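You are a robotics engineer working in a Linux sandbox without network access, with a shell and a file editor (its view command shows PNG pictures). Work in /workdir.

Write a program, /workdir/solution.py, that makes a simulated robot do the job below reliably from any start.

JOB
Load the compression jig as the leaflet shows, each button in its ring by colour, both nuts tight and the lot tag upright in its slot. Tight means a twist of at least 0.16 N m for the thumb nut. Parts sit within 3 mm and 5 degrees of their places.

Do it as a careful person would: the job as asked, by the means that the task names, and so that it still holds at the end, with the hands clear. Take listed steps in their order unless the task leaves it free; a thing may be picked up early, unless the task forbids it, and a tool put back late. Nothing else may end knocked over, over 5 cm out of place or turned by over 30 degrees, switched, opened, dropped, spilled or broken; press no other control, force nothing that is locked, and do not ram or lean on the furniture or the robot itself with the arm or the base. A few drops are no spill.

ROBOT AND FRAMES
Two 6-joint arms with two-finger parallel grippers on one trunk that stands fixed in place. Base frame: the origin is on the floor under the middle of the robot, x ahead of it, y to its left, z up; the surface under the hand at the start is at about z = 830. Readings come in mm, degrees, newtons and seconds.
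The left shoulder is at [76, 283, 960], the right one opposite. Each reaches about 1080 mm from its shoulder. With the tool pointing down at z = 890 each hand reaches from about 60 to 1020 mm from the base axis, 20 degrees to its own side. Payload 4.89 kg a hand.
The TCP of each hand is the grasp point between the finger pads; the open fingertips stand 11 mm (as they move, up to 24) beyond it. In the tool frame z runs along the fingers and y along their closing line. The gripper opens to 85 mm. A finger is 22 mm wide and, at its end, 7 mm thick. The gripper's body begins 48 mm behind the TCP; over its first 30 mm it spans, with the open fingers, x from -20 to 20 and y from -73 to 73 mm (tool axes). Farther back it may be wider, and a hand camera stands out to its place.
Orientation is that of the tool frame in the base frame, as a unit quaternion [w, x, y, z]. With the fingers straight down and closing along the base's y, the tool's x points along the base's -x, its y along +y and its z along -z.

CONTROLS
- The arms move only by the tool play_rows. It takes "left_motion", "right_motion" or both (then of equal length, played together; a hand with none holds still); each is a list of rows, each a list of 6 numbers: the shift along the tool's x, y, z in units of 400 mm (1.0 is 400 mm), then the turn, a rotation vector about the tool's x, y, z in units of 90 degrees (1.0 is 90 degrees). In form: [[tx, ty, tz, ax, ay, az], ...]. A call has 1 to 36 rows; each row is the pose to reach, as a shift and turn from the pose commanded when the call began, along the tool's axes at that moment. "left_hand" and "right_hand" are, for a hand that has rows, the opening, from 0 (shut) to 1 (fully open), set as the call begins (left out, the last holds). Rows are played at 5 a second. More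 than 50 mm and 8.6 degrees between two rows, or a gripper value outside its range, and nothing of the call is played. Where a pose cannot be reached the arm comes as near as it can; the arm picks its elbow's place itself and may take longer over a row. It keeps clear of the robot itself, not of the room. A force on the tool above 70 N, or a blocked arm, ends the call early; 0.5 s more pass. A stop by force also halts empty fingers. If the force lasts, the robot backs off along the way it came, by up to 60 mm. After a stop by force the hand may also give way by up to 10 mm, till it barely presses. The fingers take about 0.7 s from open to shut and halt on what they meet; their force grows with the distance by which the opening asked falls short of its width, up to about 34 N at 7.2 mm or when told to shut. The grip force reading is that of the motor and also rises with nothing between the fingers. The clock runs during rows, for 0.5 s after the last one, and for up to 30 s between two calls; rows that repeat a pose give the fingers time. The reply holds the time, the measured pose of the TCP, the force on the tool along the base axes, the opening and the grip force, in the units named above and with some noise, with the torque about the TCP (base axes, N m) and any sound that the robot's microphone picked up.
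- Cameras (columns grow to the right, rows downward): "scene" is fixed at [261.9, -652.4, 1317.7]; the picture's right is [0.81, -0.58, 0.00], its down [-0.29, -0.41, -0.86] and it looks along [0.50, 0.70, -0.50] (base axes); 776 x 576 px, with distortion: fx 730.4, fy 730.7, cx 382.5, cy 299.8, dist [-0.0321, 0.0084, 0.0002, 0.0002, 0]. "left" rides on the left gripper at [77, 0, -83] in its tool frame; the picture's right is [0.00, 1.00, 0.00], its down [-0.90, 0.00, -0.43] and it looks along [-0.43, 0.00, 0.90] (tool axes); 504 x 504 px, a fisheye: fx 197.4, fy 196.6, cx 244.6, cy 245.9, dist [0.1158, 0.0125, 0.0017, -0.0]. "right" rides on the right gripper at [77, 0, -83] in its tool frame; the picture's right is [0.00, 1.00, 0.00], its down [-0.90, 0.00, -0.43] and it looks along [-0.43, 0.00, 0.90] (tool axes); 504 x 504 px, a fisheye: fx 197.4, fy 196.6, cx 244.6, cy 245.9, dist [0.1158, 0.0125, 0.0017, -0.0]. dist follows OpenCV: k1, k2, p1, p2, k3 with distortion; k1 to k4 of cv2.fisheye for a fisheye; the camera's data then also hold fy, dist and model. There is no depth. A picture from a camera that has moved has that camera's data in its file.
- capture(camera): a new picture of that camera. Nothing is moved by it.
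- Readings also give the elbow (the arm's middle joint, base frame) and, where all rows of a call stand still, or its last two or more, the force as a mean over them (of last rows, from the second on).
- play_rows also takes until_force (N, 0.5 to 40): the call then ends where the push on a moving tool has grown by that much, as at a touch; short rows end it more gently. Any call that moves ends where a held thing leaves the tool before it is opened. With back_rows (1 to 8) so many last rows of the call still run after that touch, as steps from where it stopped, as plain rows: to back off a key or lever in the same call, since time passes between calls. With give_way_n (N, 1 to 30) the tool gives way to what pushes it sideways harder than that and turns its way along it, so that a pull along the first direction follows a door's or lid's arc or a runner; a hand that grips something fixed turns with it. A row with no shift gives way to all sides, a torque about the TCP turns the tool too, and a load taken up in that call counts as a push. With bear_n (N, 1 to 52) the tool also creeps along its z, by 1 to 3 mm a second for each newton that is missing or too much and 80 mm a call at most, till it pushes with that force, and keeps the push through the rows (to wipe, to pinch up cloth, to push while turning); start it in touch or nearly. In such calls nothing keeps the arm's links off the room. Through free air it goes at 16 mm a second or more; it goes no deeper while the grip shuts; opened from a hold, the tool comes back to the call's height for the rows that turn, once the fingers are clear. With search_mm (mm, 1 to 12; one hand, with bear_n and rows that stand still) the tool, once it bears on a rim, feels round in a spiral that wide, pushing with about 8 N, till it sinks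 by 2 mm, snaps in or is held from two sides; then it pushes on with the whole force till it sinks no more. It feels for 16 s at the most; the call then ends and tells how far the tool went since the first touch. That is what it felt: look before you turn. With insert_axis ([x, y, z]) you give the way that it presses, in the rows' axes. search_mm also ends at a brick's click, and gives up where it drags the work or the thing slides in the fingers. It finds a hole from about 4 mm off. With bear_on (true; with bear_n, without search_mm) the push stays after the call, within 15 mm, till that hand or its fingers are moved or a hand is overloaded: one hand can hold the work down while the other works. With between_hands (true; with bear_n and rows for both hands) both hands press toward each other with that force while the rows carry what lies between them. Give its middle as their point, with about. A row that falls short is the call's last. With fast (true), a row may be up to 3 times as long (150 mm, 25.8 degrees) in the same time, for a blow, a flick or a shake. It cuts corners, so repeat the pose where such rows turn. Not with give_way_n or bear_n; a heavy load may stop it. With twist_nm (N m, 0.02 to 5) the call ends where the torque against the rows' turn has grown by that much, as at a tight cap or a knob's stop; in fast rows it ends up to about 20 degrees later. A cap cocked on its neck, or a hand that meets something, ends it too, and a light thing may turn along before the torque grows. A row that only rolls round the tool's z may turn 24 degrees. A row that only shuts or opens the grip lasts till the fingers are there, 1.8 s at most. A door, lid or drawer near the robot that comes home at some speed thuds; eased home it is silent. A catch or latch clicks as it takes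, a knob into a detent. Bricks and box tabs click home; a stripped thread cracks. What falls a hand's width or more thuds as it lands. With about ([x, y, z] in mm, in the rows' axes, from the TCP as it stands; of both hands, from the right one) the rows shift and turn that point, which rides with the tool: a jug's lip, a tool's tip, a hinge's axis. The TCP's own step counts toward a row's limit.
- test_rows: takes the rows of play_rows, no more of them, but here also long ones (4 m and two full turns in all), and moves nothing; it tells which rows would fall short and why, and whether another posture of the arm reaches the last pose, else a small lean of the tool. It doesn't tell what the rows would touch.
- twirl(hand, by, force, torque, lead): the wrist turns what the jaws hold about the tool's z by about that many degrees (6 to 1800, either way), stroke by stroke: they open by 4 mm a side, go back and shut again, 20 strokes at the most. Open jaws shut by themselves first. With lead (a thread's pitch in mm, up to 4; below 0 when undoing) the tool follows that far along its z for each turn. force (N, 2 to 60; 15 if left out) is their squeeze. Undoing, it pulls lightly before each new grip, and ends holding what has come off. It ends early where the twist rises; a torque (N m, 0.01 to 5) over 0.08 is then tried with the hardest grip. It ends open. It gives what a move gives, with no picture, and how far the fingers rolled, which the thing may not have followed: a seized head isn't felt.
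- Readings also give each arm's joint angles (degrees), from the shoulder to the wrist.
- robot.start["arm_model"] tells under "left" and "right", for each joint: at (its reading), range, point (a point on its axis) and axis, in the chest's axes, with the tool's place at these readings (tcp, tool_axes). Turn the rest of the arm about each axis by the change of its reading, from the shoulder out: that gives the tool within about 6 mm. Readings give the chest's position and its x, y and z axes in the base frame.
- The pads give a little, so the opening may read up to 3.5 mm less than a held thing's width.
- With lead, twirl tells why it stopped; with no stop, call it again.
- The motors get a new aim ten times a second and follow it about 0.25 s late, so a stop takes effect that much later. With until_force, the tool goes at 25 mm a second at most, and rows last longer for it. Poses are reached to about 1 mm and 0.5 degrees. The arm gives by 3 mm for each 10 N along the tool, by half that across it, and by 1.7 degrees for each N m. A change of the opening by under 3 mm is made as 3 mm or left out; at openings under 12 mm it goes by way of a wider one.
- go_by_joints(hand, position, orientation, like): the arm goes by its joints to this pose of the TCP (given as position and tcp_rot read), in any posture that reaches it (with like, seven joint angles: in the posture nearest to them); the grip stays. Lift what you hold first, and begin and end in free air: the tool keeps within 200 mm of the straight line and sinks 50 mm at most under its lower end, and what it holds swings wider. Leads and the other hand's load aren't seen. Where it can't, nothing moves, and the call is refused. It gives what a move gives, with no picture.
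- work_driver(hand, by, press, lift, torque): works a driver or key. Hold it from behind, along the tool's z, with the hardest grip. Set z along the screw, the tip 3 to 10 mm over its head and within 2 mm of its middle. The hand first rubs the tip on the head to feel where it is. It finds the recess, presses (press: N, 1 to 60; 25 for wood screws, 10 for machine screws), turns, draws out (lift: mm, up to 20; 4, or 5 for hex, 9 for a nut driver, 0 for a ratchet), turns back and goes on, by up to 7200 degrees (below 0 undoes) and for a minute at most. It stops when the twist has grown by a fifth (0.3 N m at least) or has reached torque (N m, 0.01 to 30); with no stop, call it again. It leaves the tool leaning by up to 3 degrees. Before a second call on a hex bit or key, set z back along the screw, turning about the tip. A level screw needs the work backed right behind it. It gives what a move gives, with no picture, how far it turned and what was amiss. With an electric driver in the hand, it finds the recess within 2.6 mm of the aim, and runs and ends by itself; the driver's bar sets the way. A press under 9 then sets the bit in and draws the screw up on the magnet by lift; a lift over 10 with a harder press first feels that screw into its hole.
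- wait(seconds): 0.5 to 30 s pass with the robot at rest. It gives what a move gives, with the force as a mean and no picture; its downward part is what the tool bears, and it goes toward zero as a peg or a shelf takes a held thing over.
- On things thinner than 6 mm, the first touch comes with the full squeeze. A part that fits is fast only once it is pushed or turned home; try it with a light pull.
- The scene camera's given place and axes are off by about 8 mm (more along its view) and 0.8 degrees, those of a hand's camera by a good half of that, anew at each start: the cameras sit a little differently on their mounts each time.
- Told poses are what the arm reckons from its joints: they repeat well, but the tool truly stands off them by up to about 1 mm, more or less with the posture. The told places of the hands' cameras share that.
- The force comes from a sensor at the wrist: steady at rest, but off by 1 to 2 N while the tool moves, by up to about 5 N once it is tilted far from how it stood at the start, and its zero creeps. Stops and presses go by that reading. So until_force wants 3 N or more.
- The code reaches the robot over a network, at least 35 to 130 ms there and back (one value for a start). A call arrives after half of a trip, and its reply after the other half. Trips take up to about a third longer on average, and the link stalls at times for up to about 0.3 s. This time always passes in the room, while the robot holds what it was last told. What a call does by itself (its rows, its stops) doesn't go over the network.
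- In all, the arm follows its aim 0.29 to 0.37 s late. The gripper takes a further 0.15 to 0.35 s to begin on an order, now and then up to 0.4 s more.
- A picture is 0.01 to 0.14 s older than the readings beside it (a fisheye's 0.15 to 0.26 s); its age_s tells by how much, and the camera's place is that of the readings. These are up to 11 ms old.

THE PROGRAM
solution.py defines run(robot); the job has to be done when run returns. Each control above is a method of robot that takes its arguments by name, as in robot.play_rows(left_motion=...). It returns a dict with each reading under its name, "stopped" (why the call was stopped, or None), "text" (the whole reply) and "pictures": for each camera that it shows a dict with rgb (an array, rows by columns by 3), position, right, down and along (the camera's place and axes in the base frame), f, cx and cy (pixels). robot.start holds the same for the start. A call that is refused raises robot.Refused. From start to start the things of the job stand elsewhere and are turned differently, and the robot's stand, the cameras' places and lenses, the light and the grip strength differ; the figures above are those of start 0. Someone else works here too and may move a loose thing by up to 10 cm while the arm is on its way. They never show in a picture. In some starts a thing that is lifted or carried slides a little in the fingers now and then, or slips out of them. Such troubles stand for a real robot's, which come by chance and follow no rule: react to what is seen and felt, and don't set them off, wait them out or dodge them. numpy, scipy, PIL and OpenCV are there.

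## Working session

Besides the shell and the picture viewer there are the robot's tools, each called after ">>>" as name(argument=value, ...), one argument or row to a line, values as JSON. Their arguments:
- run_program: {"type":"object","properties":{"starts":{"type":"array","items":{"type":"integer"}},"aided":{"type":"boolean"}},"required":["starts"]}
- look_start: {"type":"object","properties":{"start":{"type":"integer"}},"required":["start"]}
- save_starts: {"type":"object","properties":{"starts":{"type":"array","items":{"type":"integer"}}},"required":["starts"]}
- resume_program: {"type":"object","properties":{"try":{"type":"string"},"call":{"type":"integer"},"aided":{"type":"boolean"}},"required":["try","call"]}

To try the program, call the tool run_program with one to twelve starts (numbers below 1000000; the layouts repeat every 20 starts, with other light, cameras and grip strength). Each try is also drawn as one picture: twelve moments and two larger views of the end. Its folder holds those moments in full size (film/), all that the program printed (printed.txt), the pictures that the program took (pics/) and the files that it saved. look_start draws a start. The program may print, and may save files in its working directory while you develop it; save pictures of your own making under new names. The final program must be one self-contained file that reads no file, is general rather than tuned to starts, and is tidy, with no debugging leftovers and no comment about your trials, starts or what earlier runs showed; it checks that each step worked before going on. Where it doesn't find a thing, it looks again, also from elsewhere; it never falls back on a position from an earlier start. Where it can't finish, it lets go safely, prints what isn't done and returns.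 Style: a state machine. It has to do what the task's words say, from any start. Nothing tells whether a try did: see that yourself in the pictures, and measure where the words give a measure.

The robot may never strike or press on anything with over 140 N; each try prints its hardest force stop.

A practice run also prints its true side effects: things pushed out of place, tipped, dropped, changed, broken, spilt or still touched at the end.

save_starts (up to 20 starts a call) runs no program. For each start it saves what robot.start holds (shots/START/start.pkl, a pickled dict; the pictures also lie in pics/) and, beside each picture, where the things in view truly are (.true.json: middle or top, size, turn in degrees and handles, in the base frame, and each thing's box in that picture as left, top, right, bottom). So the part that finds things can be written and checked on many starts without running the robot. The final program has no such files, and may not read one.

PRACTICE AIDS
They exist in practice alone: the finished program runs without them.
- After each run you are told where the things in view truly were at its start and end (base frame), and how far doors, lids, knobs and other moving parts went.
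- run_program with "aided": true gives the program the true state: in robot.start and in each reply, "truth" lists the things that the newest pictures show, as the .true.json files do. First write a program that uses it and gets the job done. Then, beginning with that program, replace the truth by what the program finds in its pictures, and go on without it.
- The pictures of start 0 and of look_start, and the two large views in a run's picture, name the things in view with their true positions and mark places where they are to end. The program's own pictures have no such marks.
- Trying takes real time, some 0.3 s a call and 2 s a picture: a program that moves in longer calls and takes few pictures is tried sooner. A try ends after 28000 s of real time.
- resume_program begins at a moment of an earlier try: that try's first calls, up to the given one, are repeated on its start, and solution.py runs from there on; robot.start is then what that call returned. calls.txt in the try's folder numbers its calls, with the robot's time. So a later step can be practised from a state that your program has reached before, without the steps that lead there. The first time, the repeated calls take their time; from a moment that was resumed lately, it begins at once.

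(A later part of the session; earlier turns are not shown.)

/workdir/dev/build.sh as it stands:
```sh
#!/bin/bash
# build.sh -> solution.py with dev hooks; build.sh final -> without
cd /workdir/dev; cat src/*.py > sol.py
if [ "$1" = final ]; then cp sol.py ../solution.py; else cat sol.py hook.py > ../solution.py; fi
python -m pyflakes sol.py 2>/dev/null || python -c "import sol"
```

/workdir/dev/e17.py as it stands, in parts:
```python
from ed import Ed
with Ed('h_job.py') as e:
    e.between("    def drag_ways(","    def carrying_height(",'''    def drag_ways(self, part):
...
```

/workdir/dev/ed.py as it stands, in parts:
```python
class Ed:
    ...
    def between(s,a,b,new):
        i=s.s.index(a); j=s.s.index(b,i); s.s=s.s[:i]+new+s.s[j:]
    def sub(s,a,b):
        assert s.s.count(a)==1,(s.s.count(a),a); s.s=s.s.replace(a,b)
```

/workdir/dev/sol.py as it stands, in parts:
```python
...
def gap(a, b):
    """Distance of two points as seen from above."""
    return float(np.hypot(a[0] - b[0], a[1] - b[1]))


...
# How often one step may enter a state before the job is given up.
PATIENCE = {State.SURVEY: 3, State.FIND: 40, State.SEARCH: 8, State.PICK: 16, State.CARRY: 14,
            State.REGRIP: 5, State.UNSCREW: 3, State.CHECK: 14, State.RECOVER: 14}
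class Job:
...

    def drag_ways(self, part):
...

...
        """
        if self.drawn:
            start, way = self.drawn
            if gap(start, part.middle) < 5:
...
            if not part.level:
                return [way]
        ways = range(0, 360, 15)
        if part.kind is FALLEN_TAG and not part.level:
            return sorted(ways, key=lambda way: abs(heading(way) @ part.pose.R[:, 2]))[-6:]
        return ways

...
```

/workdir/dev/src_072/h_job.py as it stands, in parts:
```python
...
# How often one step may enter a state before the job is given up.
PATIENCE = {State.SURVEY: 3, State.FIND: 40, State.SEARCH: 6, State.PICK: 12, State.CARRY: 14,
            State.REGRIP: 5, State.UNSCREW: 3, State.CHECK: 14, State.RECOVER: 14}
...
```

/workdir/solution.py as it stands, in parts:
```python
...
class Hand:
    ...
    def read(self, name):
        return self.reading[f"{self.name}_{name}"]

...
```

```bash
cd /workdir; d=$(ls -d runs/*_start206 | tail -1); grep -v "^   [0-9]" $d/trace.txt | grep -v "jig \[\|NEXT\|stock [stl]\|== FIND\|RECOVER" | cut -c1-170 | head -90; grep -A4 "== DRAG\|== PICK" $d/trace.txt | grep "bear_n\|until" | cut -c1-120
```

```text
  part None
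== SEARCH [platen at +0 mm, 33 mm over the base] view 0 cpu 1
  stock platen  [811.6  -2.3 843.3] tilt 0 yaw 5.2 s 0.68
  part platen  [811.3  -1.6 847.1] tilt 25 yaw 4.9 s 0.89
== PICK [platen at +0 mm, 33 mm over the base] view 7 cpu 19
!! SETBACK something is in the way of the fingers
  part platen  [811.2  -1.6 847.2] tilt 26 yaw 5.0 s 0.89
== PICK [platen at +0 mm, 33 mm over the base] view 11 cpu 20
!! SETBACK something is in the way of the fingers
  part platen  [811.3  -1.7 846.7] tilt 26 yaw 5.0 s 0.88
== DRAG [platen at +0 mm, 33 mm over the base] view 15 cpu 20
  part None
  part None
== SEARCH [platen at +0 mm, 33 mm over the base] view 19 cpu 20
  stock platen  [812.4  -3.8 842.5] tilt 0 yaw 5.0 s 0.64
  part platen  [811.8  -2.9 846.3] tilt 30 yaw 4.4 s 0.86
== PICK [platen at +0 mm, 33 mm over the base] view 26 cpu 34
!! SETBACK something is in the way of the fingers
  part platen  [811.7  -3.  845.9] tilt 31 yaw 4.3 s 0.87
== PICK [platen at +0 mm, 33 mm over the base] view 30 cpu 34
!! SETBACK something is in the way of the fingers
  part platen  [811.5  -2.9 846.2] tilt 31 yaw 4.3 s 0.85
== DRAG [platen at +0 mm, 33 mm over the base] view 34 cpu 34
  part platen  [840.1  -5.2 844.9] tilt 27 yaw 2.7 s 0.88
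== PICK [platen at +0 mm, 33 mm over the base] view 38 cpu 34
!! SETBACK something is in the way of the fingers
  part platen  [840.2  -5.2 844.6] tilt 27 yaw 2.7 s 0.87
== PICK [platen at +0 mm, 33 mm over the base] view 42 cpu 34
!! SETBACK something is in the way of the fingers
  part platen  [840.   -5.3 844.8] tilt 27 yaw 2.8 s 0.87
== DRAG [platen at +0 mm, 33 mm over the base] view 46 cpu 34
  part platen  [867.4  -6.4 844. ] tilt 24 yaw 3.7 s 0.85
== PICK [platen at +0 mm, 33 mm over the base] view 50 cpu 34
!! SETBACK the part is not between the fingers
  held [-1.2  0.  12.5] tilt 25.5
== SEARCH [platen at +0 mm, 33 mm over the base] view 50 cpu 34
  stock platen  [868.2 -13.7 833.5] tilt 0 yaw 3.3 s 0.99
  part platen  [868.5 -13.8 834.4] tilt 0 yaw 3.3 s 0.98
== PICK [platen at +0 mm, 33 mm over the base] view 57 cpu 53
!! SETBACK something is in the way of the fingers
  part platen  [868.5 -13.9 834.2] tilt 0 yaw 3.3 s 0.98
== PICK [platen at +0 mm, 33 mm over the base] view 59 cpu 53
!! SETBACK something is in the way of the fingers
  part platen  [868.5 -13.6 833.9] tilt 1 yaw 3.3 s 0.97
== DRAG [platen at +0 mm, 33 mm over the base] view 61 cpu 53
  part None
  part None
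== SEARCH [platen at +0 mm, 33 mm over the base] view 63 cpu 53
  stock platen  [868.  -14.4 833.7] tilt 0 yaw 3.3 s 1.00
  part platen  [868.  -14.3 834.4] tilt 0 yaw 3.3 s 0.97
== PICK [platen at +0 mm, 33 mm over the base] view 70 cpu 68
!! SETBACK something is in the way of the fingers
  part platen  [868.  -14.4 834.3] tilt 0 yaw 3.3 s 0.98
== PICK [platen at +0 mm, 33 mm over the base] view 72 cpu 68
!! SETBACK something is in the way of the fingers
  part platen  [868.1 -14.5 834.1] tilt 0 yaw 3.2 s 0.97
== DRAG [platen at +0 mm, 33 mm over the base] view 74 cpu 69
  part None
  part None
== SEARCH [platen at +0 mm, 33 mm over the base] view 76 cpu 69
  stock platen  [884.6 -22.7 833.8] tilt 0 yaw -179.0 s 0.96
  part platen  [884.1 -22.7 834.2] tilt 0 yaw -178.9 s 0.97
== PICK [platen at +0 mm, 33 mm over the base] view 83 cpu 87
!! SETBACK something is in the way of the fingers
  part platen  [883.9 -22.9 834.4] tilt 0 yaw -178.9 s 0.98
== FINISH [platen at +0 mm, 33 mm over the base] view 85 cpu 87
END cpu 87
   19 play_ r [812.   -1.8 886. ] w 64.4 F [0.8 0.3 1.3] {'until_force': 4.0}  TOUCH
   30 play_ r [809.1  -1.8 887.4] w 64.4 F [ 0.  -0.2  0.3] {'until_force': 4.0}  TOUCH
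   41 play_ r [811.3  -2.2 877.2] w 0.0 F [-0.1  0.   0.3] {'until_force': 4.0}  TOUCH
   42 play_ r [811.  -30.4 861.9] w 0.0 F [0.7 4.4 5.7] {'bear_n': 10}  
   68 play_ r [812.1  -3.6 886.1] w 64.0 F [0.5 0.4 0.3] {'until_force': 4.0}  TOUCH
   79 play_ r [809.2  -2.7 887.5] w 64.0 F [ 0.1 -0.1  1.2] {'until_force': 4.0}  TOUCH
   90 play_ r [811.8  -2.7 880.7] w 0.0 F [ 0.4  0.2 -0.5] {'until_force': 4.0}  TOUCH
   91 play_ r [841.5  -4.9 878.7] w 0.0 F [-3.6 -4.6  9.8] {'bear_n': 10}  
   103 play_ r [840.4  -4.7 865.8] w 64.0 F [ 0.2 -0.2  1.1] {'until_force': 4.0}  TOUCH
   114 play_ r [837.3  -5.5 867.3] w 64.0 F [-0.2 -0.1  0.8] {'until_force': 4.0}  TOUCH
   125 play_ r [839.7  -5.7 878.3] w 0.0 F [ 0.4 -0.3  0.2] {'until_force': 4.0}  TOUCH
   126 play_ r [869.5  -5.2 876.4] w 0.0 F [-2.9 -0.1  5.4] {'bear_n': 10}  
   138 play_ r [864.5  -6.3 859.9] w 64.4 F [-0.6 -0.3 -0.3] {'until_force': 4.0}  
   159 play_ r [865.5 -13.3 857.1] w 64.0 F [-0.5  0.2  0.8] {'until_force': 4.0}  TOUCH
   166 play_ r [863.  -14.3 858.2] w 64.0 F [-0.3  0.3  0.5] {'until_force': 4.0}  TOUCH
   173 play_ r [867.8 -13.9 862. ] w 0.0 F [-0.1  0.1  0.2] {'until_force': 4.0}  TOUCH
   174 play_ r [854.2 -37.9 861.9] w 0.0 F [3.  5.4 9. ] {'bear_n': 10}  
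   196 play_ r [865.4 -14.4 857. ] w 64.4 F [-0.4  0.2  0.5] {'until_force': 4.0}  TOUCH
   203 play_ r [863.  -14.6 858.1] w 64.4 F [-0.8  0.3  0.9] {'until_force': 4.0}  TOUCH
   210 play_ r [867.5 -15.3 862. ] w 0.0 F [ 0.2 -0.2 -0.1] {'until_force': 4.0}  TOUCH
   211 play_ r [887.7 -27.5 861.8] w 0.0 F [-4.7  4.5 10.6] {'bear_n': 10}  
   233 play_ r [881.3 -23.2 856.9] w 64.0 F [ 0.2 -0.4  1.1] {'until_force': 4.0}  TOUCH
```

```bash
cd /workdir/dev; cat > e18.py <<'E'
from ed import Ed
with Ed('h_job.py') as e:
    e.between("    def drag_ways(","        ways = range(0, 360, 15)",'''    def drag_ways(self, part):
        """Where a part may be drawn; a tag that stands or leans goes across its face first.

        One that hasn't followed goes back, or crosswise if it leans. One that has, but still leans, goes on.
        """
        if self.drawn:
            start, way = self.drawn
            if gap(start, part.middle) < 5:
                return [way + 180] if part.level else [way - 90, way + 90]
            if not part.level:
                return [way]
''')
    e.sub("State.PICK: 12,","State.PICK: 16,")
E
python e18.py; ./mk.sh 072_start206 "[11]" "(793,50,930)"; awk 'length>118' sol.py; grep -n -A18 "def drag_ways" sol.py
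```

```text
1769:    def drag_ways(self, part):
1770-        """Where a part may be drawn; a tag that stands or leans goes across its face first.
1771-
1772-        One that hasn't followed goes back, or crosswise if it leans. One that has, but still leans, goes on.
1773-        """
1774-        if self.drawn:
1775-            start, way = self.drawn
1776-            if gap(start, part.middle) < 5:
1777-                return [way + 180] if part.level else [way - 90, way + 90]
1778-            if not part.level:
1779-                return [way]
1780-        ways = range(0, 360, 15)
1781-        if part.kind is FALLEN_TAG and not part.level:
1782-            return sorted(ways, key=lambda way: abs(heading(way) @ part.pose.R[:, 2]))[-6:]
1783-        return ways
1784-
1785-    def carrying_height(self):
1786-        """The TCP's height at which the held part clears the jig."""
1787-        return POST_TOP + 16 + self.part.kind.height + self.held.p[2]
```

>>> resume_program(
  try="072_start206",
  call=539,
  aided=true,
)

```text
start 206: the program ran to its end; ended at 1654 s after 152 calls; force stops 0; side effects: none; picture: runs/078_start206/film.png
truly, at the start (base frame, mm): compression jig middle [780.0, 100.0, 865.0], turned -90.0 degrees; steel spacer middle [870.0, 131.0, 835.0], turned 20.0 degrees; steel spacer middle [629.0, 400.0, 835.0], turned 162.0 degrees; test button middle [834.0, 316.0, 844.0], turned -91.0 degrees; test button middle [778.0, 317.0, 844.0], turned -91.0 degrees; test button middle [664.0, 344.0, 840.0], turned 38.0 degrees; platen middle [753.0, -130.0, 850.0], turned -84.0 degrees; steel spacer middle [899.0, 210.0, 835.0], turned -105.0 degrees; steel spacer middle [603.0, 62.0, 835.0], turned -85.0 degrees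; test button middle [756.0, 231.0, 844.0], turned -6.0 degrees; test button middle [809.0, 249.0, 844.0], turned -115.0 degrees; test button middle [802.0, 430.0, 843.0], turned 9.0 degrees; platen middle [841.0, -121.0, 850.0], turned -84.0 degrees; lot tag middle [861.0, -245.0, 859.0], turned 6.0 degrees; thumb nut middle [701.0, -272.0, 842.0], turned 113.0 degrees; thumb nut middle [665.0, -343.0, 838.0], turned -180.0 degrees
truly, at the end (base frame, mm): compression jig middle [780.0, 100.0, 865.0], turned -90.0 degrees; steel spacer middle [780.0, 166.0, 873.0], turned 88.0 degrees; steel spacer middle [780.0, 166.0, 853.0], turned -41.0 degrees; test button middle [780.0, 136.0, 854.0], turned 119.0 degrees; test button middle [781.0, 99.0, 854.0], turned -31.0 degrees; test button middle [780.0, 64.0, 854.0], turned 74.0 degrees; platen middle [780.0, 100.0, 864.0], turned 90.0 degrees; steel spacer middle [780.0, 34.0, 873.0], turned -12.0 degrees; steel spacer middle [780.0, 34.0, 853.0], turned -45.0 degrees; test button middle [781.0, 136.0, 875.0], turned -166.0 degrees; test button middle [780.0, 101.0, 875.0], turned -25.0 degrees; test button middle [779.0, 65.0, 875.0], turned 11.0 degrees; platen middle [781.0, 100.0, 885.0], turned 90.0 degrees; lot tag middle [861.0, -256.0, 859.0], turned 4.0 degrees; thumb nut middle [699.0, -275.0, 842.0], turned 105.0 degrees; thumb nut middle [665.0, -343.0, 838.0], turned -180.0 degrees
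platen at +0 mm, 33 mm over the base: something is in the way of the fingers
platen at +0 mm, 33 mm over the base: something is in the way of the fingers
platen at +0 mm, 33 mm over the base: something is in the way of the fingers
platen at +0 mm, 33 mm over the base: something is in the way of the fingers
platen at +0 mm, 33 mm over the base: something is in the way of the fingers
platen at +0 mm, 33 mm over the base: something is in the way of the fingers
```

```bash
cd /workdir; d=$(ls -d runs/*_start206 | tail -1); grep -v "^   [0-9]" $d/trace.txt | grep -v "jig \[\|NEXT\|stock [stl]\|== FIND\|RECOVER" | cut -c1-170 | tail -40; grep -A4 "== DRAG" $d/trace.txt | grep "bear_n\|until" | cut -c1-120
```

```text
== PICK [platen at +0 mm, 33 mm over the base] view 7 cpu 22
!! SETBACK something is in the way of the fingers
  part platen  [811.3  -1.7 847.1] tilt 26 yaw 4.9 s 0.86
== PICK [platen at +0 mm, 33 mm over the base] view 11 cpu 22
!! SETBACK something is in the way of the fingers
  part platen  [811.2  -1.7 847.1] tilt 26 yaw 5.0 s 0.87
== DRAG [platen at +0 mm, 33 mm over the base] view 15 cpu 22
  part None
  part None
== SEARCH [platen at +0 mm, 33 mm over the base] view 19 cpu 22
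  stock platen  [812.3  -3.4 842.5] tilt 0 yaw 5.5 s 0.68
  part platen  [811.7  -2.7 846.3] tilt 31 yaw 4.5 s 0.88
== PICK [platen at +0 mm, 33 mm over the base] view 26 cpu 37
!! SETBACK something is in the way of the fingers
  part platen  [811.6  -2.8 846.4] tilt 31 yaw 4.5 s 0.86
== PICK [platen at +0 mm, 33 mm over the base] view 30 cpu 37
!! SETBACK something is in the way of the fingers
  part platen  [811.5  -2.7 846.4] tilt 31 yaw 4.5 s 0.87
== DRAG [platen at +0 mm, 33 mm over the base] view 34 cpu 37
  part platen  [841.   -4.7 844.9] tilt 27 yaw 4.3 s 0.86
== PICK [platen at +0 mm, 33 mm over the base] view 38 cpu 37
!! SETBACK something is in the way of the fingers
  part platen  [840.8  -4.7 844.9] tilt 27 yaw 4.2 s 0.85
== PICK [platen at +0 mm, 33 mm over the base] view 42 cpu 37
!! SETBACK something is in the way of the fingers
  part platen  [841.   -4.8 845.1] tilt 26 yaw 4.2 s 0.87
== DRAG [platen at +0 mm, 33 mm over the base] view 46 cpu 37
  part platen  [869.5  -7.1 846. ] tilt 9 yaw 5.0 s 0.94
== PICK [platen at +0 mm, 33 mm over the base] view 50 cpu 38
  held [-1.6  0.  11.6] tilt 16.4
== CARRY [platen at +0 mm, 33 mm over the base] view 50 cpu 38
    locate_held -> platen  [751.3 100.4 917.9] tilt 1 yaw 89.4 s 0.41
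    jig True 0.72 [780.6  99.9] -90.26 truth [([751.0, 100.0, 918.0], 1)]
  held [-1.3 -0.5 12. ] tilt 15.7
== FIT [platen at +0 mm, 33 mm over the base] view 51 cpu 38
== CHECK [platen at +0 mm, 33 mm over the base] view 51 cpu 38
    jig True 0.91 [780.7  99.8] -90.29 truth []
    locate_seated -> platen  [781.1 100.1 884.4] tilt 0 yaw -90.2 s 0.41
== FINISH [platen at +0 mm, 33 mm over the base] view 53 cpu 38
END cpu 38
   41 play_ r [811.5  -2.1 877.2] w 0.0 F [ 0.2  0.  -0.2] {'until_force': 4.0}  TOUCH
   42 play_ r [811.4 -29.5 861.9] w 0.0 F [-0.2  4.7  6.7] {'bear_n': 10}  
   91 play_ r [811.2  -2.7 881.3] w 0.0 F [ 0.4  0.  -0.6] {'until_force': 4.0}  TOUCH
   92 play_ r [841.4  -4.6 878.9] w 0.0 F [-3.3 -5.1  8.6] {'bear_n': 10}  
   126 play_ r [841.   -4.6 879.1] w 0.0 F [ 0.5 -0.5 -0.1] {'until_force': 4.0}  TOUCH
   127 play_ r [870.7  -3.5 874.9] w 0.0 F [-0.1  0.3  6.2] {'bear_n': 10}  
```

```bash
cd /workdir; dev/build.sh final; cp -r dev/src dev/src_079; awk 'length>118' solution.py; python - <<'E'
import ast,re,collections
s=open('/workdir/solution.py').read(); t=ast.parse(s)
words=collections.Counter(re.findall(r'[A-Za-z_][A-Za-z_0-9]*',s))
for n in ast.walk(t):
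    if isinstance(n,(ast.FunctionDef,ast.ClassDef)) and words[n.name]<2: print('once',n.name)
    if isinstance(n,ast.Name) and isinstance(n.ctx,ast.Store) and words[n.id]<2: print('once',n.id)
    if isinstance(n,ast.FunctionDef):
        st={x.id for x in ast.walk(n) if isinstance(x,ast.Name) and isinstance(x.ctx,ast.Store)}|{a.arg for a in n.args.args}
        ld={x.id for x in ast.walk(n) if isinstance(x,ast.Name) and isinstance(x.ctx,ast.Load)}
        u=st-ld-{'_','self'}
        if u: print('unused in',n.name,u)
E
grep -n -i "truth\|open(\|pickle\|debug\|trial\|todo\|start 0\|imwrite" solution.py; md5sum solution.py
```

```text
once __matmul__
once __add__
once __str__
once search
once drag
once pick
once hand_over
once carry
once tighten
once regrip
once unscrew
once check
once recover
once finish
1e85ab5afaa1815573b59294a115c838  solution.py
```

>>> run_program(
  starts=[140,141,142,143,144,145],
)

```text
start 140: the program ran to its end; ended at 1322 s after 433 calls; force stops 0; side effects: none; picture: runs/079_start140/film.png
truly, at the start (base frame, mm): compression jig middle [764.0, 113.0, 865.0], turned 171.0 degrees; steel spacer middle [878.0, 507.0, 835.0], turned 15.0 degrees; steel spacer middle [579.0, 216.0, 835.0], turned 25.0 degrees; test button middle [792.0, 414.0, 844.0], turned -121.0 degrees; test button middle [718.0, 396.0, 844.0], turned -78.0 degrees; test button middle [618.0, 437.0, 844.0], turned -105.0 degrees; platen middle [703.0, -87.0, 850.0], turned -92.0 degrees; steel spacer middle [626.0, 126.0, 835.0], turned -8.0 degrees; steel spacer middle [637.0, 181.0, 835.0], turned 152.0 degrees; test button middle [712.0, 276.0, 842.0], turned -163.0 degrees; test button middle [849.0, 331.0, 836.0], turned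 19.0 degrees; test button middle [760.0, 471.0, 844.0], turned -78.0 degrees; platen middle [791.0, -89.0, 850.0], turned -92.0 degrees; lot tag middle [795.0, -215.0, 859.0], turned -2.0 degrees; thumb nut middle [541.0, -285.0, 838.0], turned -32.0 degrees; thumb nut middle [677.0, -308.0, 838.0], turned -74.0 degrees
truly, at the end (base frame, mm): compression jig middle [764.0, 113.0, 865.0], turned 171.0 degrees; steel spacer middle [699.0, 123.0, 853.0], turned 76.0 degrees; steel spacer middle [699.0, 124.0, 873.0], turned -34.0 degrees; platen middle [764.0, 112.0, 864.0], turned 171.0 degrees; test button middle [765.0, 112.0, 875.0], turned -20.0 degrees; platen middle [764.0, 113.0, 885.0], turned 171.0 degrees; lot tag middle [832.0, 149.0, 869.0], turned -9.0 degrees; thumb nut middle [699.0, 123.0, 898.0], turned -93.0 degrees; thumb nut middle [829.0, 103.0, 898.0], turned 16.0 degrees; parts board middle [711.0, 394.0, 834.0], turned -78.0 degrees
white button at +0 mm, 0 mm over the base: the part is not between the fingers
platen at +0 mm, 33 mm over the base: stopped in row 3 (right hand): the held thing left the tool; the commanded pose is now the measured one

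start 141: the program ran to its end; ended at 1210 s after 396 calls; force stops 0; side effects: none; picture: runs/079_start141/film.png
truly, at the start (base frame, mm): compression jig middle [710.0, -13.0, 865.0], turned 102.0 degrees; steel spacer middle [539.0, 214.0, 835.0], turned 75.0 degrees; steel spacer middle [540.0, 22.0, 835.0], turned -112.0 degrees; test button middle [810.0, 141.0, 836.0], turned -85.0 degrees; test button middle [698.0, 240.0, 844.0], turned -90.0 degrees; test button middle [632.0, 363.0, 840.0], turned 84.0 degrees; platen middle [654.0, -230.0, 850.0], turned -90.0 degrees; steel spacer middle [583.0, 29.0, 835.0], turned -162.0 degrees; steel spacer middle [793.0, 409.0, 835.0], turned -2.0 degrees; test button middle [657.0, 126.0, 843.0], turned -142.0 degrees; test button middle [742.0, 135.0, 844.0], turned 103.0 degrees; test button middle [687.0, 361.0, 841.0], turned 131.0 degrees; platen middle [742.0, -230.0, 850.0], turned -90.0 degrees; lot tag middle [750.0, -355.0, 859.0], turned 0.0 degrees; thumb nut middle [456.0, -252.0, 838.0], turned -14.0 degrees; thumb nut middle [692.0, -428.0, 838.0], turned -162.0 degrees
truly, at the end (base frame, mm): compression jig middle [710.0, -13.0, 865.0], turned 102.0 degrees; steel spacer middle [696.0, 52.0, 873.0], turned -33.0 degrees; test button middle [716.0, -48.0, 854.0], turned -173.0 degrees; test button middle [710.0, -12.0, 854.0], turned 162.0 degrees; test button middle [702.0, 23.0, 854.0], turned 111.0 degrees; platen middle [711.0, -13.0, 885.0], turned -78.0 degrees; steel spacer middle [724.0, -78.0, 853.0], turned 80.0 degrees; steel spacer middle [724.0, -77.0, 873.0], turned -63.0 degrees; test button middle [717.0, -48.0, 875.0], turned 71.0 degrees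; test button middle [710.0, -12.0, 875.0], turned 4.0 degrees; test button middle [703.0, 23.0, 875.0], turned 4.0 degrees; platen middle [711.0, -13.0, 864.0], turned -78.0 degrees; lot tag middle [768.0, -64.0, 869.0], turned -79.0 degrees; thumb nut middle [723.0, -78.0, 898.0], turned -87.0 degrees; thumb nut middle [697.0, 52.0, 898.0], turned 168.0 degrees; parts board middle [690.0, -255.0, 840.0], turned -90.0 degrees

start 142: the program ran to its end; ended at 1149 s after 382 calls; force stops 0; side effects: none; picture: runs/079_start142/film.png
truly, at the start (base frame, mm): compression jig middle [828.0, 187.0, 865.0], turned 171.0 degrees; steel spacer middle [592.0, 283.0, 835.0], turned 141.0 degrees; steel spacer middle [699.0, 469.0, 843.0], turned 144.0 degrees; test button middle [937.0, 433.0, 836.0], turned -107.0 degrees; test button middle [779.0, 408.0, 844.0], turned 61.0 degrees; test button middle [635.0, 486.0, 836.0], turned -96.0 degrees; platen middle [773.0, -62.0, 850.0], turned -97.0 degrees; steel spacer middle [606.0, 107.0, 835.0], turned -97.0 degrees; steel spacer middle [631.0, 47.0, 835.0], turned 75.0 degrees; test button middle [798.0, 325.0, 844.0], turned -90.0 degrees; test button middle [867.0, 352.0, 844.0], turned 5.0 degrees; test button middle [857.0, 574.0, 836.0], turned 105.0 degrees; platen middle [861.0, -72.0, 850.0], turned -97.0 degrees; lot tag middle [854.0, -197.0, 859.0], turned -7.0 degrees; thumb nut middle [722.0, -253.0, 838.0], turned -95.0 degrees; thumb nut middle [815.0, -303.0, 838.0], turned -174.0 degrees
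truly, at the end (base frame, mm): compression jig middle [828.0, 187.0, 865.0], turned 171.0 degrees; steel spacer middle [763.0, 197.0, 853.0], turned 72.0 degrees; steel spacer middle [763.0, 197.0, 873.0], turned 55.0 degrees; test button middle [864.0, 181.0, 854.0], turned -146.0 degrees; test button middle [828.0, 187.0, 854.0], turned 23.0 degrees; test button middle [793.0, 192.0, 854.0], turned -44.0 degrees; platen middle [828.0, 187.0, 885.0], turned 171.0 degrees; steel spacer middle [894.0, 177.0, 873.0], turned -165.0 degrees; steel spacer middle [893.0, 177.0, 853.0], turned 6.0 degrees; test button middle [864.0, 182.0, 875.0], turned -99.0 degrees; test button middle [828.0, 186.0, 875.0], turned -3.0 degrees; test button middle [793.0, 193.0, 875.0], turned 116.0 degrees; platen middle [829.0, 187.0, 864.0], turned -9.0 degrees; lot tag middle [897.0, 223.0, 869.0], turned -8.0 degrees; thumb nut middle [763.0, 197.0, 898.0], turned -87.0 degrees; thumb nut middle [893.0, 177.0, 898.0], turned -118.0 degrees

start 143: the program ran to its end; ended at 1132 s after 365 calls; force stops 0; side effects: none; picture: runs/079_start143/film.png
truly, at the start (base frame, mm): compression jig middle [715.0, 61.0, 865.0], turned -13.0 degrees; steel spacer middle [570.0, 194.0, 835.0], turned 132.0 degrees; steel spacer middle [649.0, 217.0, 843.0], turned -133.0 degrees; test button middle [773.0, 329.0, 844.0], turned 163.0 degrees; test button middle [704.0, 317.0, 844.0], turned -100.0 degrees; test button middle [609.0, 390.0, 836.0], turned 112.0 degrees; platen middle [720.0, -151.0, 850.0], turned -92.0 degrees; steel spacer middle [575.0, 254.0, 835.0], turned 94.0 degrees; steel spacer middle [675.0, 435.0, 835.0], turned -18.0 degrees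; test button middle [732.0, 197.0, 844.0], turned -176.0 degrees; test button middle [824.0, 184.0, 844.0], turned 31.0 degrees; test button middle [887.0, 363.0, 836.0], turned -179.0 degrees; platen middle [808.0, -155.0, 850.0], turned -92.0 degrees; lot tag middle [811.0, -280.0, 859.0], turned -2.0 degrees; thumb nut middle [556.0, -210.0, 838.0], turned -155.0 degrees; thumb nut middle [617.0, -293.0, 838.0], turned -84.0 degrees
truly, at the end (base frame, mm): compression jig middle [715.0, 61.0, 865.0], turned -13.0 degrees; steel spacer middle [651.0, 76.0, 853.0], turned 68.0 degrees; steel spacer middle [651.0, 75.0, 873.0], turned 134.0 degrees; test button middle [680.0, 69.0, 854.0], turned 120.0 degrees; test button middle [715.0, 61.0, 854.0], turned -153.0 degrees; test button middle [751.0, 53.0, 854.0], turned 59.0 degrees; platen middle [715.0, 61.0, 885.0], turned 167.0 degrees; steel spacer middle [780.0, 46.0, 873.0], turned 41.0 degrees; steel spacer middle [780.0, 47.0, 853.0], turned 20.0 degrees; test button middle [680.0, 70.0, 875.0], turned 81.0 degrees; test button middle [715.0, 61.0, 875.0], turned -22.0 degrees; test button middle [750.0, 53.0, 875.0], turned 148.0 degrees; platen middle [715.0, 61.0, 864.0], turned 167.0 degrees; lot tag middle [645.0, 30.0, 869.0], turned -13.0 degrees; thumb nut middle [651.0, 76.0, 898.0], turned -111.0 degrees; thumb nut middle [779.0, 46.0, 898.0], turned -56.0 degrees

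start 144: the program ran to its end; ended at 1359 s after 462 calls; force stops 0; side effects: none; picture: runs/079_start144/film.png
truly, at the start (base frame, mm): compression jig middle [628.0, 16.0, 865.0], turned -170.0 degrees; steel spacer middle [559.0, 387.0, 835.0], turned 63.0 degrees; steel spacer middle [611.0, 303.0, 843.0], turned -98.0 degrees; test button middle [737.0, 270.0, 841.0], turned 27.0 degrees; test button middle [587.0, 202.0, 844.0], turned 92.0 degrees; test button middle [726.0, 432.0, 836.0], turned -140.0 degrees; platen middle [604.0, -180.0, 850.0], turned -90.0 degrees; steel spacer middle [772.0, 183.0, 835.0], turned -26.0 degrees; steel spacer middle [377.0, 153.0, 835.0], turned -170.0 degrees; test button middle [677.0, 127.0, 843.0], turned 83.0 degrees; test button middle [726.0, 177.0, 844.0], turned 73.0 degrees; test button middle [736.0, 339.0, 841.0], turned 45.0 degrees; platen middle [692.0, -180.0, 850.0], turned -90.0 degrees; lot tag middle [700.0, -305.0, 859.0], turned 0.0 degrees; thumb nut middle [520.0, -392.0, 838.0], turned 87.0 degrees; thumb nut middle [584.0, -395.0, 838.0], turned -65.0 degrees
truly, at the end (base frame, mm): compression jig middle [628.0, 16.0, 865.0], turned -170.0 degrees; steel spacer middle [693.0, 27.0, 873.0], turned 73.0 degrees; steel spacer middle [563.0, 4.0, 853.0], turned -88.0 degrees; test button middle [664.0, 22.0, 854.0], turned 29.0 degrees; test button middle [628.0, 16.0, 854.0], turned 92.0 degrees; test button middle [592.0, 10.0, 854.0], turned -117.0 degrees; platen middle [628.0, 16.0, 864.0], turned -170.0 degrees; steel spacer middle [563.0, 4.0, 873.0], turned 160.0 degrees; test button middle [664.0, 22.0, 875.0], turned -149.0 degrees; test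 button middle [628.0, 16.0, 875.0], turned 143.0 degrees; test button middle [593.0, 10.0, 875.0], turned 61.0 degrees; platen middle [628.0, 17.0, 885.0], turned -170.0 degrees; lot tag middle [681.0, 72.0, 869.0], turned 10.0 degrees; thumb nut middle [563.0, 4.0, 898.0], turned 117.0 degrees; thumb nut middle [693.0, 28.0, 898.0], turned -73.0 degrees; parts board middle [636.0, 240.0, 834.0], turned -87.0 degrees
blue button at +36 mm, 0 mm over the base: stopped in row 5 (left hand): the held thing left the tool; the commanded pose is now the measured one
thumb nut at -66 mm, 41 mm over the base: the part is not between the fingers
thumb nut at +66 mm, 41 mm over the base: stopped in row 3 (right hand): the held thing left the tool; the commanded pose is now the measured one

start 145: the program ran to its end; ended at 1143 s after 365 calls; force stops 0; side effects: none; picture: runs/079_start145/film.png
truly, at the start (base frame, mm): compression jig middle [548.0, 27.0, 865.0], turned -171.0 degrees; steel spacer middle [682.0, 219.0, 835.0], turned 119.0 degrees; steel spacer middle [713.0, 124.0, 835.0], turned 133.0 degrees; test button middle [572.0, 289.0, 844.0], turned -69.0 degrees; test button middle [514.0, 259.0, 844.0], turned -146.0 degrees; test button middle [660.0, 434.0, 836.0], turned -87.0 degrees; platen middle [563.0, -194.0, 850.0], turned -83.0 degrees; steel spacer middle [707.0, 65.0, 835.0], turned 41.0 degrees; steel spacer middle [469.0, 347.0, 843.0], turned 51.0 degrees; test button middle [542.0, 208.0, 844.0], turned -69.0 degrees; test button middle [595.0, 228.0, 844.0], turned -69.0 degrees; test button middle [518.0, 375.0, 844.0], turned -145.0 degrees; platen middle [650.0, -182.0, 850.0], turned -83.0 degrees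; lot tag middle [674.0, -305.0, 859.0], turned 7.0 degrees; thumb nut middle [376.0, -158.0, 838.0], turned -52.0 degrees; thumb nut middle [673.0, -405.0, 838.0], turned 89.0 degrees
truly, at the end (base frame, mm): compression jig middle [548.0, 27.0, 865.0], turned -171.0 degrees; steel spacer middle [483.0, 17.0, 873.0], turned 129.0 degrees; steel spacer middle [483.0, 17.0, 853.0], turned 121.0 degrees; test button middle [584.0, 33.0, 854.0], turned 2.0 degrees; test button middle [548.0, 27.0, 854.0], turned -167.0 degrees; platen middle [549.0, 27.0, 885.0], turned 9.0 degrees; steel spacer middle [613.0, 37.0, 873.0], turned 130.0 degrees; test button middle [584.0, 34.0, 875.0], turned -61.0 degrees; test button middle [549.0, 27.0, 875.0], turned -73.0 degrees; test button middle [513.0, 21.0, 875.0], turned -156.0 degrees; platen middle [548.0, 26.0, 864.0], turned 9.0 degrees; lot tag middle [602.0, 82.0, 869.0], turned 9.0 degrees; thumb nut middle [483.0, 17.0, 898.0], turned -112.0 degrees; thumb nut middle [613.0, 37.0, 898.0], turned 18.0 degrees; parts board middle [512.0, 266.0, 834.0], turned -69.0 degrees; parts board middle [601.0, -214.0, 840.0], turned -83.0 degrees
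pink button at -36 mm, 0 mm over the base: the part is not between the fingers
```

View /workdir/runs/079_start140/film.png

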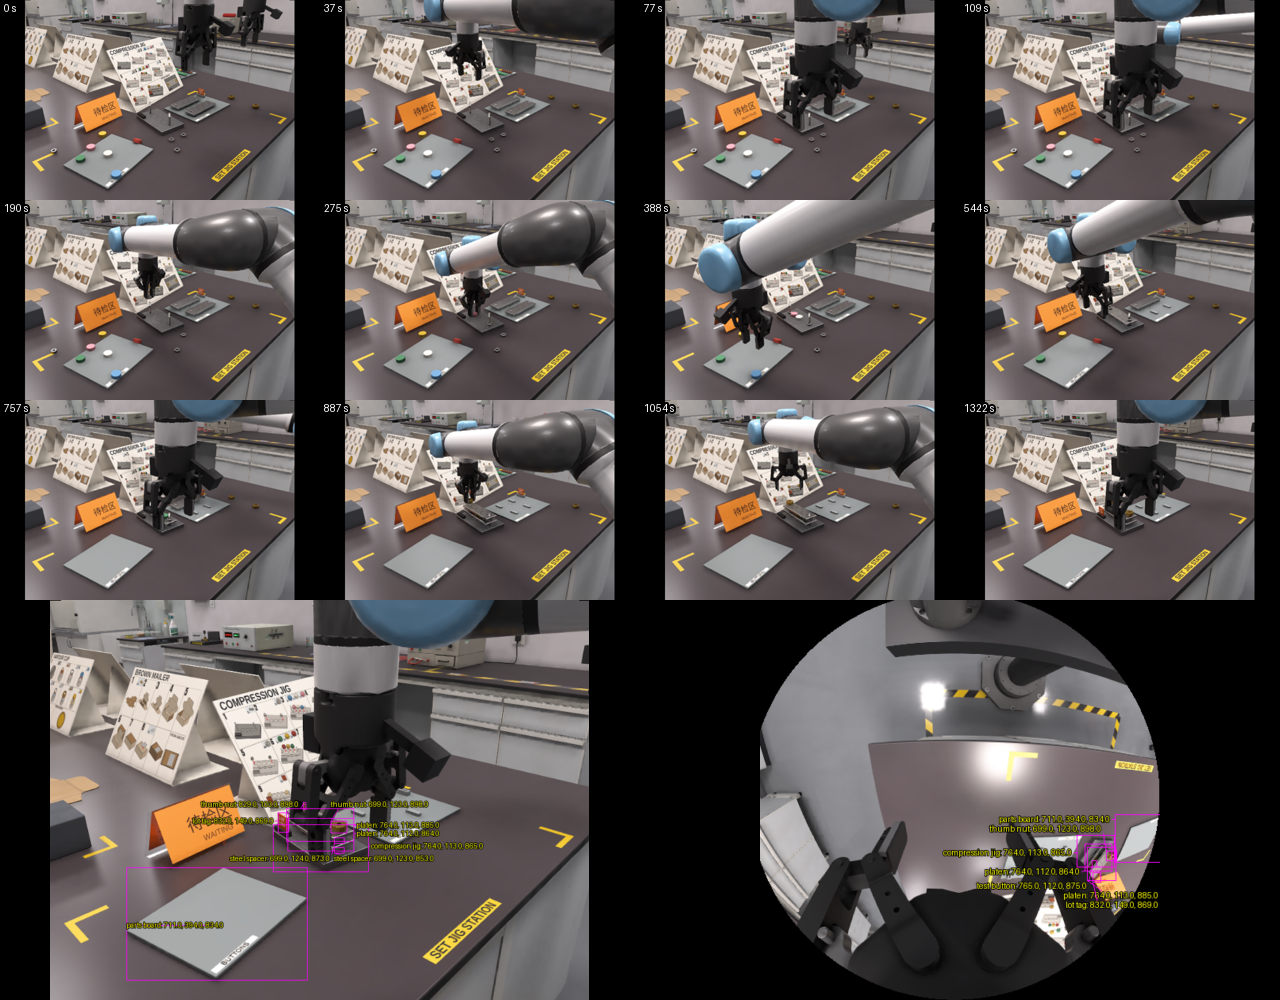

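```bash
cd /workdir; md5sum solution.py; ls runs/079_start140 runs/079_start140/film; tail -3 runs/079_start140/calls.txt
```

```text
1e85ab5afaa1815573b59294a115c838  solution.py
runs/079_start140:
calls.txt
film
film.png
pics
printed.txt
solution.py

runs/079_start140/film:
00_0s.png
01_37s.png
02_77s.png
03_109s.png
04_190s.png
05_275s.png
06_388s.png
07_544s.png
08_757s.png
09_887s.png
10_1054s.png
11_1322s.png
431 1316.4 s play_rows
432 1316.5 s capture
433 1322.2 s play_rows
```

>>> run_program(
  starts=[146,147,148,149,150,151],
)

```text
start 146: the program ran to its end; ended at 1283 s after 422 calls; force stops 0; side effects: none; picture: runs/080_start146/film.png
truly, at the start (base frame, mm): compression jig middle [780.0, 100.0, 865.0], turned -90.0 degrees; steel spacer middle [870.0, 131.0, 835.0], turned 20.0 degrees; steel spacer middle [629.0, 400.0, 835.0], turned 162.0 degrees; test button middle [834.0, 316.0, 844.0], turned -91.0 degrees; test button middle [778.0, 317.0, 844.0], turned -91.0 degrees; test button middle [664.0, 344.0, 840.0], turned 38.0 degrees; platen middle [753.0, -130.0, 850.0], turned -84.0 degrees; steel spacer middle [899.0, 210.0, 835.0], turned -105.0 degrees; steel spacer middle [603.0, 62.0, 835.0], turned -85.0 degrees; test button middle [756.0, 231.0, 844.0], turned -6.0 degrees; test button middle [809.0, 249.0, 844.0], turned -115.0 degrees; test button middle [802.0, 430.0, 843.0], turned 9.0 degrees; platen middle [841.0, -121.0, 850.0], turned -84.0 degrees; lot tag middle [861.0, -245.0, 859.0], turned 6.0 degrees; thumb nut middle [701.0, -272.0, 842.0], turned 113.0 degrees; thumb nut middle [665.0, -343.0, 838.0], turned -180.0 degrees
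truly, at the end (base frame, mm): compression jig middle [780.0, 100.0, 865.0], turned -90.0 degrees; steel spacer middle [780.0, 167.0, 853.0], turned 78.0 degrees; platen middle [780.0, 100.0, 885.0], turned 90.0 degrees; steel spacer middle [780.0, 166.0, 873.0], turned 135.0 degrees; platen middle [780.0, 99.0, 864.0], turned 90.0 degrees; lot tag middle [734.0, 162.0, 869.0], turned 91.0 degrees; thumb nut middle [780.0, 34.0, 898.0], turned -168.0 degrees; thumb nut middle [780.0, 166.0, 898.0], turned -78.0 degrees; parts board middle [770.0, 317.0, 834.0], turned -91.0 degrees

start 147: the program ran to its end; ended at 2831 s after 968 calls; force stops 0; side effects: none; picture: runs/080_start147/film.png
truly, at the start (base frame, mm): compression jig middle [780.0, 50.0, 865.0], turned -90.0 degrees; steel spacer middle [779.0, 449.0, 835.0], turned -89.0 degrees; steel spacer middle [891.0, 126.0, 835.0], turned 168.0 degrees; test button middle [854.0, 290.0, 844.0], turned -90.0 degrees; test button middle [745.0, 255.0, 844.0], turned -32.0 degrees; test button middle [749.0, 332.0, 844.0], turned 89.0 degrees; platen middle [783.0, -163.0, 850.0], turned -91.0 degrees; steel spacer middle [690.0, 295.0, 840.0], turned -90.0 degrees; steel spacer middle [653.0, 315.0, 835.0], turned -174.0 degrees; test button middle [718.0, 187.0, 844.0], turned 146.0 degrees; test button middle [845.0, 203.0, 844.0], turned -24.0 degrees; test button middle [939.0, 336.0, 836.0], turned 15.0 degrees; platen middle [871.0, -164.0, 850.0], turned -91.0 degrees; lot tag middle [878.0, -289.0, 859.0], turned -1.0 degrees; thumb nut middle [679.0, -296.0, 838.0], turned -144.0 degrees; thumb nut middle [771.0, -403.0, 838.0], turned 65.0 degrees
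truly, at the end (base frame, mm): compression jig middle [780.0, 50.0, 865.0], turned -90.0 degrees; steel spacer middle [780.0, 117.0, 853.0], turned -168.0 degrees; steel spacer middle [780.0, 116.0, 873.0], turned 17.0 degrees; test button middle [780.0, 50.0, 854.0], turned -152.0 degrees; test button middle [780.0, 14.0, 854.0], turned -21.0 degrees; platen middle [780.0, 50.0, 864.0], turned 90.0 degrees; steel spacer middle [780.0, -16.0, 873.0], turned 166.0 degrees; steel spacer middle [781.0, -15.0, 853.0], turned 96.0 degrees; test button middle [780.0, 50.0, 875.0], turned -34.0 degrees; test button middle [780.0, 14.0, 875.0], turned -95.0 degrees; platen middle [781.0, 50.0, 885.0], turned -90.0 degrees; lot tag middle [734.0, 113.0, 869.0], turned -90.0 degrees; thumb nut middle [780.0, -16.0, 898.0], turned -143.0 degrees; thumb nut middle [780.0, 116.0, 898.0], turned -36.0 degrees; parts board middle [790.0, 290.0, 834.0], turned -90.0 degrees
spacer at +66 mm, 0 mm over the base: stopped in row 3 (left hand): the held thing left the tool; the commanded pose is now the measured one
spacer at +66 mm, 0 mm over the base: the part is not between the fingers
lot tag at -62 mm, 0 mm over the base: stopped in row 8 (right hand): the held thing left the tool; the commanded pose is now the measured one
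lot tag at -62 mm, 0 mm over the base: something is in the way of the fingers
lot tag at -62 mm, 0 mm over the base: something is in the way of the fingers
lot tag at -62 mm, 0 mm over the base: something is in the way of the fingers
lot tag at -62 mm, 0 mm over the base: something is in the way of the fingers

start 148: the program ran to its end; ended at 1148 s after 386 calls; force stops 0; side effects: none; picture: runs/080_start148/film.png
truly, at the start (base frame, mm): compression jig middle [708.0, 97.0, 865.0], turned 57.0 degrees; steel spacer middle [868.0, 100.0, 835.0], turned -38.0 degrees; steel spacer middle [532.0, 207.0, 835.0], turned 30.0 degrees; test button middle [843.0, 382.0, 844.0], turned -99.0 degrees; test button middle [770.0, 363.0, 844.0], turned -90.0 degrees; test button middle [804.0, 520.0, 836.0], turned 172.0 degrees; platen middle [738.0, -175.0, 850.0], turned -89.0 degrees; steel spacer middle [725.0, 420.0, 843.0], turned -107.0 degrees; steel spacer middle [475.0, 335.0, 835.0], turned -17.0 degrees; test button middle [770.0, 298.0, 844.0], turned -90.0 degrees; test button middle [843.0, 211.0, 836.0], turned -63.0 degrees; test button middle [818.0, 445.0, 844.0], turned -100.0 degrees; platen middle [826.0, -174.0, 850.0], turned -89.0 degrees; lot tag middle [836.0, -299.0, 859.0], turned 1.0 degrees; thumb nut middle [538.0, -209.0, 838.0], turned 92.0 degrees; thumb nut middle [718.0, -306.0, 846.0], turned -123.0 degrees
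truly, at the end (base frame, mm): compression jig middle [708.0, 97.0, 865.0], turned 57.0 degrees; steel spacer middle [672.0, 41.0, 853.0], turned 0.0 degrees; test button middle [690.0, 66.0, 854.0], turned 48.0 degrees; test button middle [708.0, 97.0, 854.0], turned -63.0 degrees; test button middle [728.0, 128.0, 854.0], turned -131.0 degrees; platen middle [708.0, 98.0, 885.0], turned 57.0 degrees; steel spacer middle [744.0, 153.0, 873.0], turned -54.0 degrees; steel spacer middle [672.0, 41.0, 873.0], turned 41.0 degrees; test button middle [689.0, 67.0, 875.0], turned -43.0 degrees; test button middle [708.0, 97.0, 875.0], turned -36.0 degrees; platen middle [708.0, 98.0, 864.0], turned 57.0 degrees; lot tag middle [713.0, 20.0, 869.0], turned 57.0 degrees; thumb nut middle [672.0, 41.0, 898.0], turned 43.0 degrees; thumb nut middle [744.0, 153.0, 898.0], turned 48.0 degrees; parts board middle [762.0, 363.0, 834.0], turned -90.0 degrees
spacer at +66 mm, 20 mm over the base: the part is not between the fingers

start 149: the program ran to its end; ended at 1185 s after 368 calls; force stops 0; side effects: none; picture: runs/080_start149/film.png
truly, at the start (base frame, mm): compression jig middle [728.0, 83.0, 865.0], turned -88.0 degrees; steel spacer middle [616.0, 189.0, 835.0], turned -77.0 degrees; steel spacer middle [630.0, 108.0, 835.0], turned -55.0 degrees; test button middle [774.0, 338.0, 844.0], turned 127.0 degrees; test button middle [720.0, 340.0, 844.0], turned -94.0 degrees; test button middle [559.0, 385.0, 836.0], turned -133.0 degrees; platen middle [604.0, -126.0, 850.0], turned -90.0 degrees; steel spacer middle [818.0, 284.0, 835.0], turned -96.0 degrees; steel spacer middle [475.0, 157.0, 835.0], turned -145.0 degrees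; test button middle [698.0, 275.0, 844.0], turned -90.0 degrees; test button middle [774.0, 277.0, 844.0], turned -176.0 degrees; test button middle [670.0, 537.0, 836.0], turned -16.0 degrees; platen middle [692.0, -125.0, 850.0], turned -90.0 degrees; lot tag middle [701.0, -250.0, 859.0], turned 0.0 degrees; thumb nut middle [481.0, -170.0, 838.0], turned -95.0 degrees; thumb nut middle [742.0, -343.0, 838.0], turned 30.0 degrees
truly, at the end (base frame, mm): compression jig middle [728.0, 83.0, 865.0], turned -88.0 degrees; steel spacer middle [726.0, 149.0, 873.0], turned -164.0 degrees; platen middle [728.0, 84.0, 885.0], turned -88.0 degrees; steel spacer middle [731.0, 17.0, 853.0], turned 176.0 degrees; steel spacer middle [730.0, 17.0, 873.0], turned 87.0 degrees; test button middle [727.0, 119.0, 875.0], turned -178.0 degrees; test button middle [728.0, 83.0, 875.0], turned 26.0 degrees; test button middle [729.0, 47.0, 875.0], turned -94.0 degrees; platen middle [728.0, 83.0, 864.0], turned -88.0 degrees; lot tag middle [679.0, 143.0, 869.0], turned -88.0 degrees; thumb nut middle [726.0, 149.0, 898.0], turned -143.0 degrees; thumb nut middle [731.0, 17.0, 898.0], turned 11.0 degrees; parts board middle [690.0, 340.0, 834.0], turned -90.0 degrees; parts board middle [641.0, -151.0, 840.0], turned -90.0 degrees
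spacer at -66 mm, 0 mm over the base: the part is not between the fingers

start 150: the program ran to its end; ended at 1256 s after 419 calls; force stops 0; side effects: none; picture: runs/080_start150/film.png
truly, at the start (base frame, mm): compression jig middle [780.0, 100.0, 865.0], turned -90.0 degrees; steel spacer middle [844.0, 234.0, 843.0], turned -99.0 degrees; steel spacer middle [873.0, 48.0, 835.0], turned -77.0 degrees; test button middle [864.0, 350.0, 844.0], turned -179.0 degrees; test button middle [751.0, 395.0, 844.0], turned 75.0 degrees; test button middle [688.0, 442.0, 841.0], turned 148.0 degrees; platen middle [722.0, -117.0, 850.0], turned -92.0 degrees; steel spacer middle [700.0, 207.0, 835.0], turned 2.0 degrees; steel spacer middle [624.0, 102.0, 835.0], turned 44.0 degrees; test button middle [799.0, 224.0, 842.0], turned 30.0 degrees; test button middle [892.0, 275.0, 842.0], turned 49.0 degrees; test button middle [858.0, 483.0, 836.0], turned -153.0 degrees; platen middle [810.0, -121.0, 850.0], turned -92.0 degrees; lot tag middle [813.0, -246.0, 859.0], turned -2.0 degrees; thumb nut middle [591.0, -263.0, 838.0], turned -63.0 degrees; thumb nut middle [873.0, -326.0, 838.0], turned 123.0 degrees
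truly, at the end (base frame, mm): compression jig middle [780.0, 100.0, 865.0], turned -90.0 degrees; steel spacer middle [780.0, 166.0, 873.0], turned 7.0 degrees; platen middle [780.0, 100.0, 864.0], turned -90.0 degrees; steel spacer middle [780.0, 166.0, 853.0], turned 83.0 degrees; platen middle [781.0, 100.0, 885.0], turned -90.0 degrees; lot tag middle [734.0, 162.0, 869.0], turned 90.0 degrees; thumb nut middle [780.0, 166.0, 898.0], turned -27.0 degrees; thumb nut middle [780.0, 34.0, 898.0], turned 103.0 degrees; parts board middle [790.0, 340.0, 834.0], turned -90.0 degrees

start 151: the program ran to its end; ended at 1097 s after 357 calls; force stops 0; side effects: none; picture: runs/080_start151/film.png
truly, at the start (base frame, mm): compression jig middle [626.0, 73.0, 865.0], turned -179.0 degrees; steel spacer middle [697.0, 362.0, 835.0], turned -23.0 degrees; steel spacer middle [707.0, 159.0, 835.0], turned -104.0 degrees; test button middle [699.0, 265.0, 836.0], turned 68.0 degrees; test button middle [567.0, 267.0, 844.0], turned 120.0 degrees; test button middle [530.0, 462.0, 836.0], turned -44.0 degrees; platen middle [567.0, -198.0, 850.0], turned -88.0 degrees; steel spacer middle [473.0, 330.0, 843.0], turned 14.0 degrees; steel spacer middle [384.0, 97.0, 835.0], turned -137.0 degrees; test button middle [567.0, 220.0, 844.0], turned -89.0 degrees; test button middle [623.0, 220.0, 844.0], turned -89.0 degrees; test button middle [624.0, 487.0, 836.0], turned -116.0 degrees; platen middle [655.0, -194.0, 850.0], turned -88.0 degrees; lot tag middle [668.0, -319.0, 859.0], turned 2.0 degrees; thumb nut middle [466.0, -268.0, 838.0], turned 34.0 degrees; thumb nut middle [676.0, -424.0, 838.0], turned 122.0 degrees
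truly, at the end (base frame, mm): compression jig middle [626.0, 73.0, 865.0], turned -179.0 degrees; steel spacer middle [560.0, 73.0, 853.0], turned -22.0 degrees; steel spacer middle [692.0, 73.0, 853.0], turned -155.0 degrees; test button middle [663.0, 73.0, 854.0], turned 39.0 degrees; test button middle [626.0, 73.0, 854.0], turned 70.0 degrees; test button middle [589.0, 73.0, 854.0], turned -33.0 degrees; platen middle [626.0, 73.0, 864.0], turned 0.0 degrees; steel spacer middle [692.0, 74.0, 873.0], turned -75.0 degrees; steel spacer middle [560.0, 73.0, 873.0], turned 172.0 degrees; test button middle [662.0, 74.0, 875.0], turned -89.0 degrees; test button middle [626.0, 74.0, 875.0], turned -102.0 degrees; test button middle [590.0, 73.0, 875.0], turned -95.0 degrees; platen middle [626.0, 73.0, 885.0], turned 0.0 degrees; lot tag middle [687.0, 120.0, 869.0], turned 0.0 degrees; thumb nut middle [560.0, 73.0, 898.0], turned -6.0 degrees; thumb nut middle [692.0, 74.0, 898.0], turned 92.0 degrees
yellow button at +0 mm, 20 mm over the base: the part is not between the fingers
```

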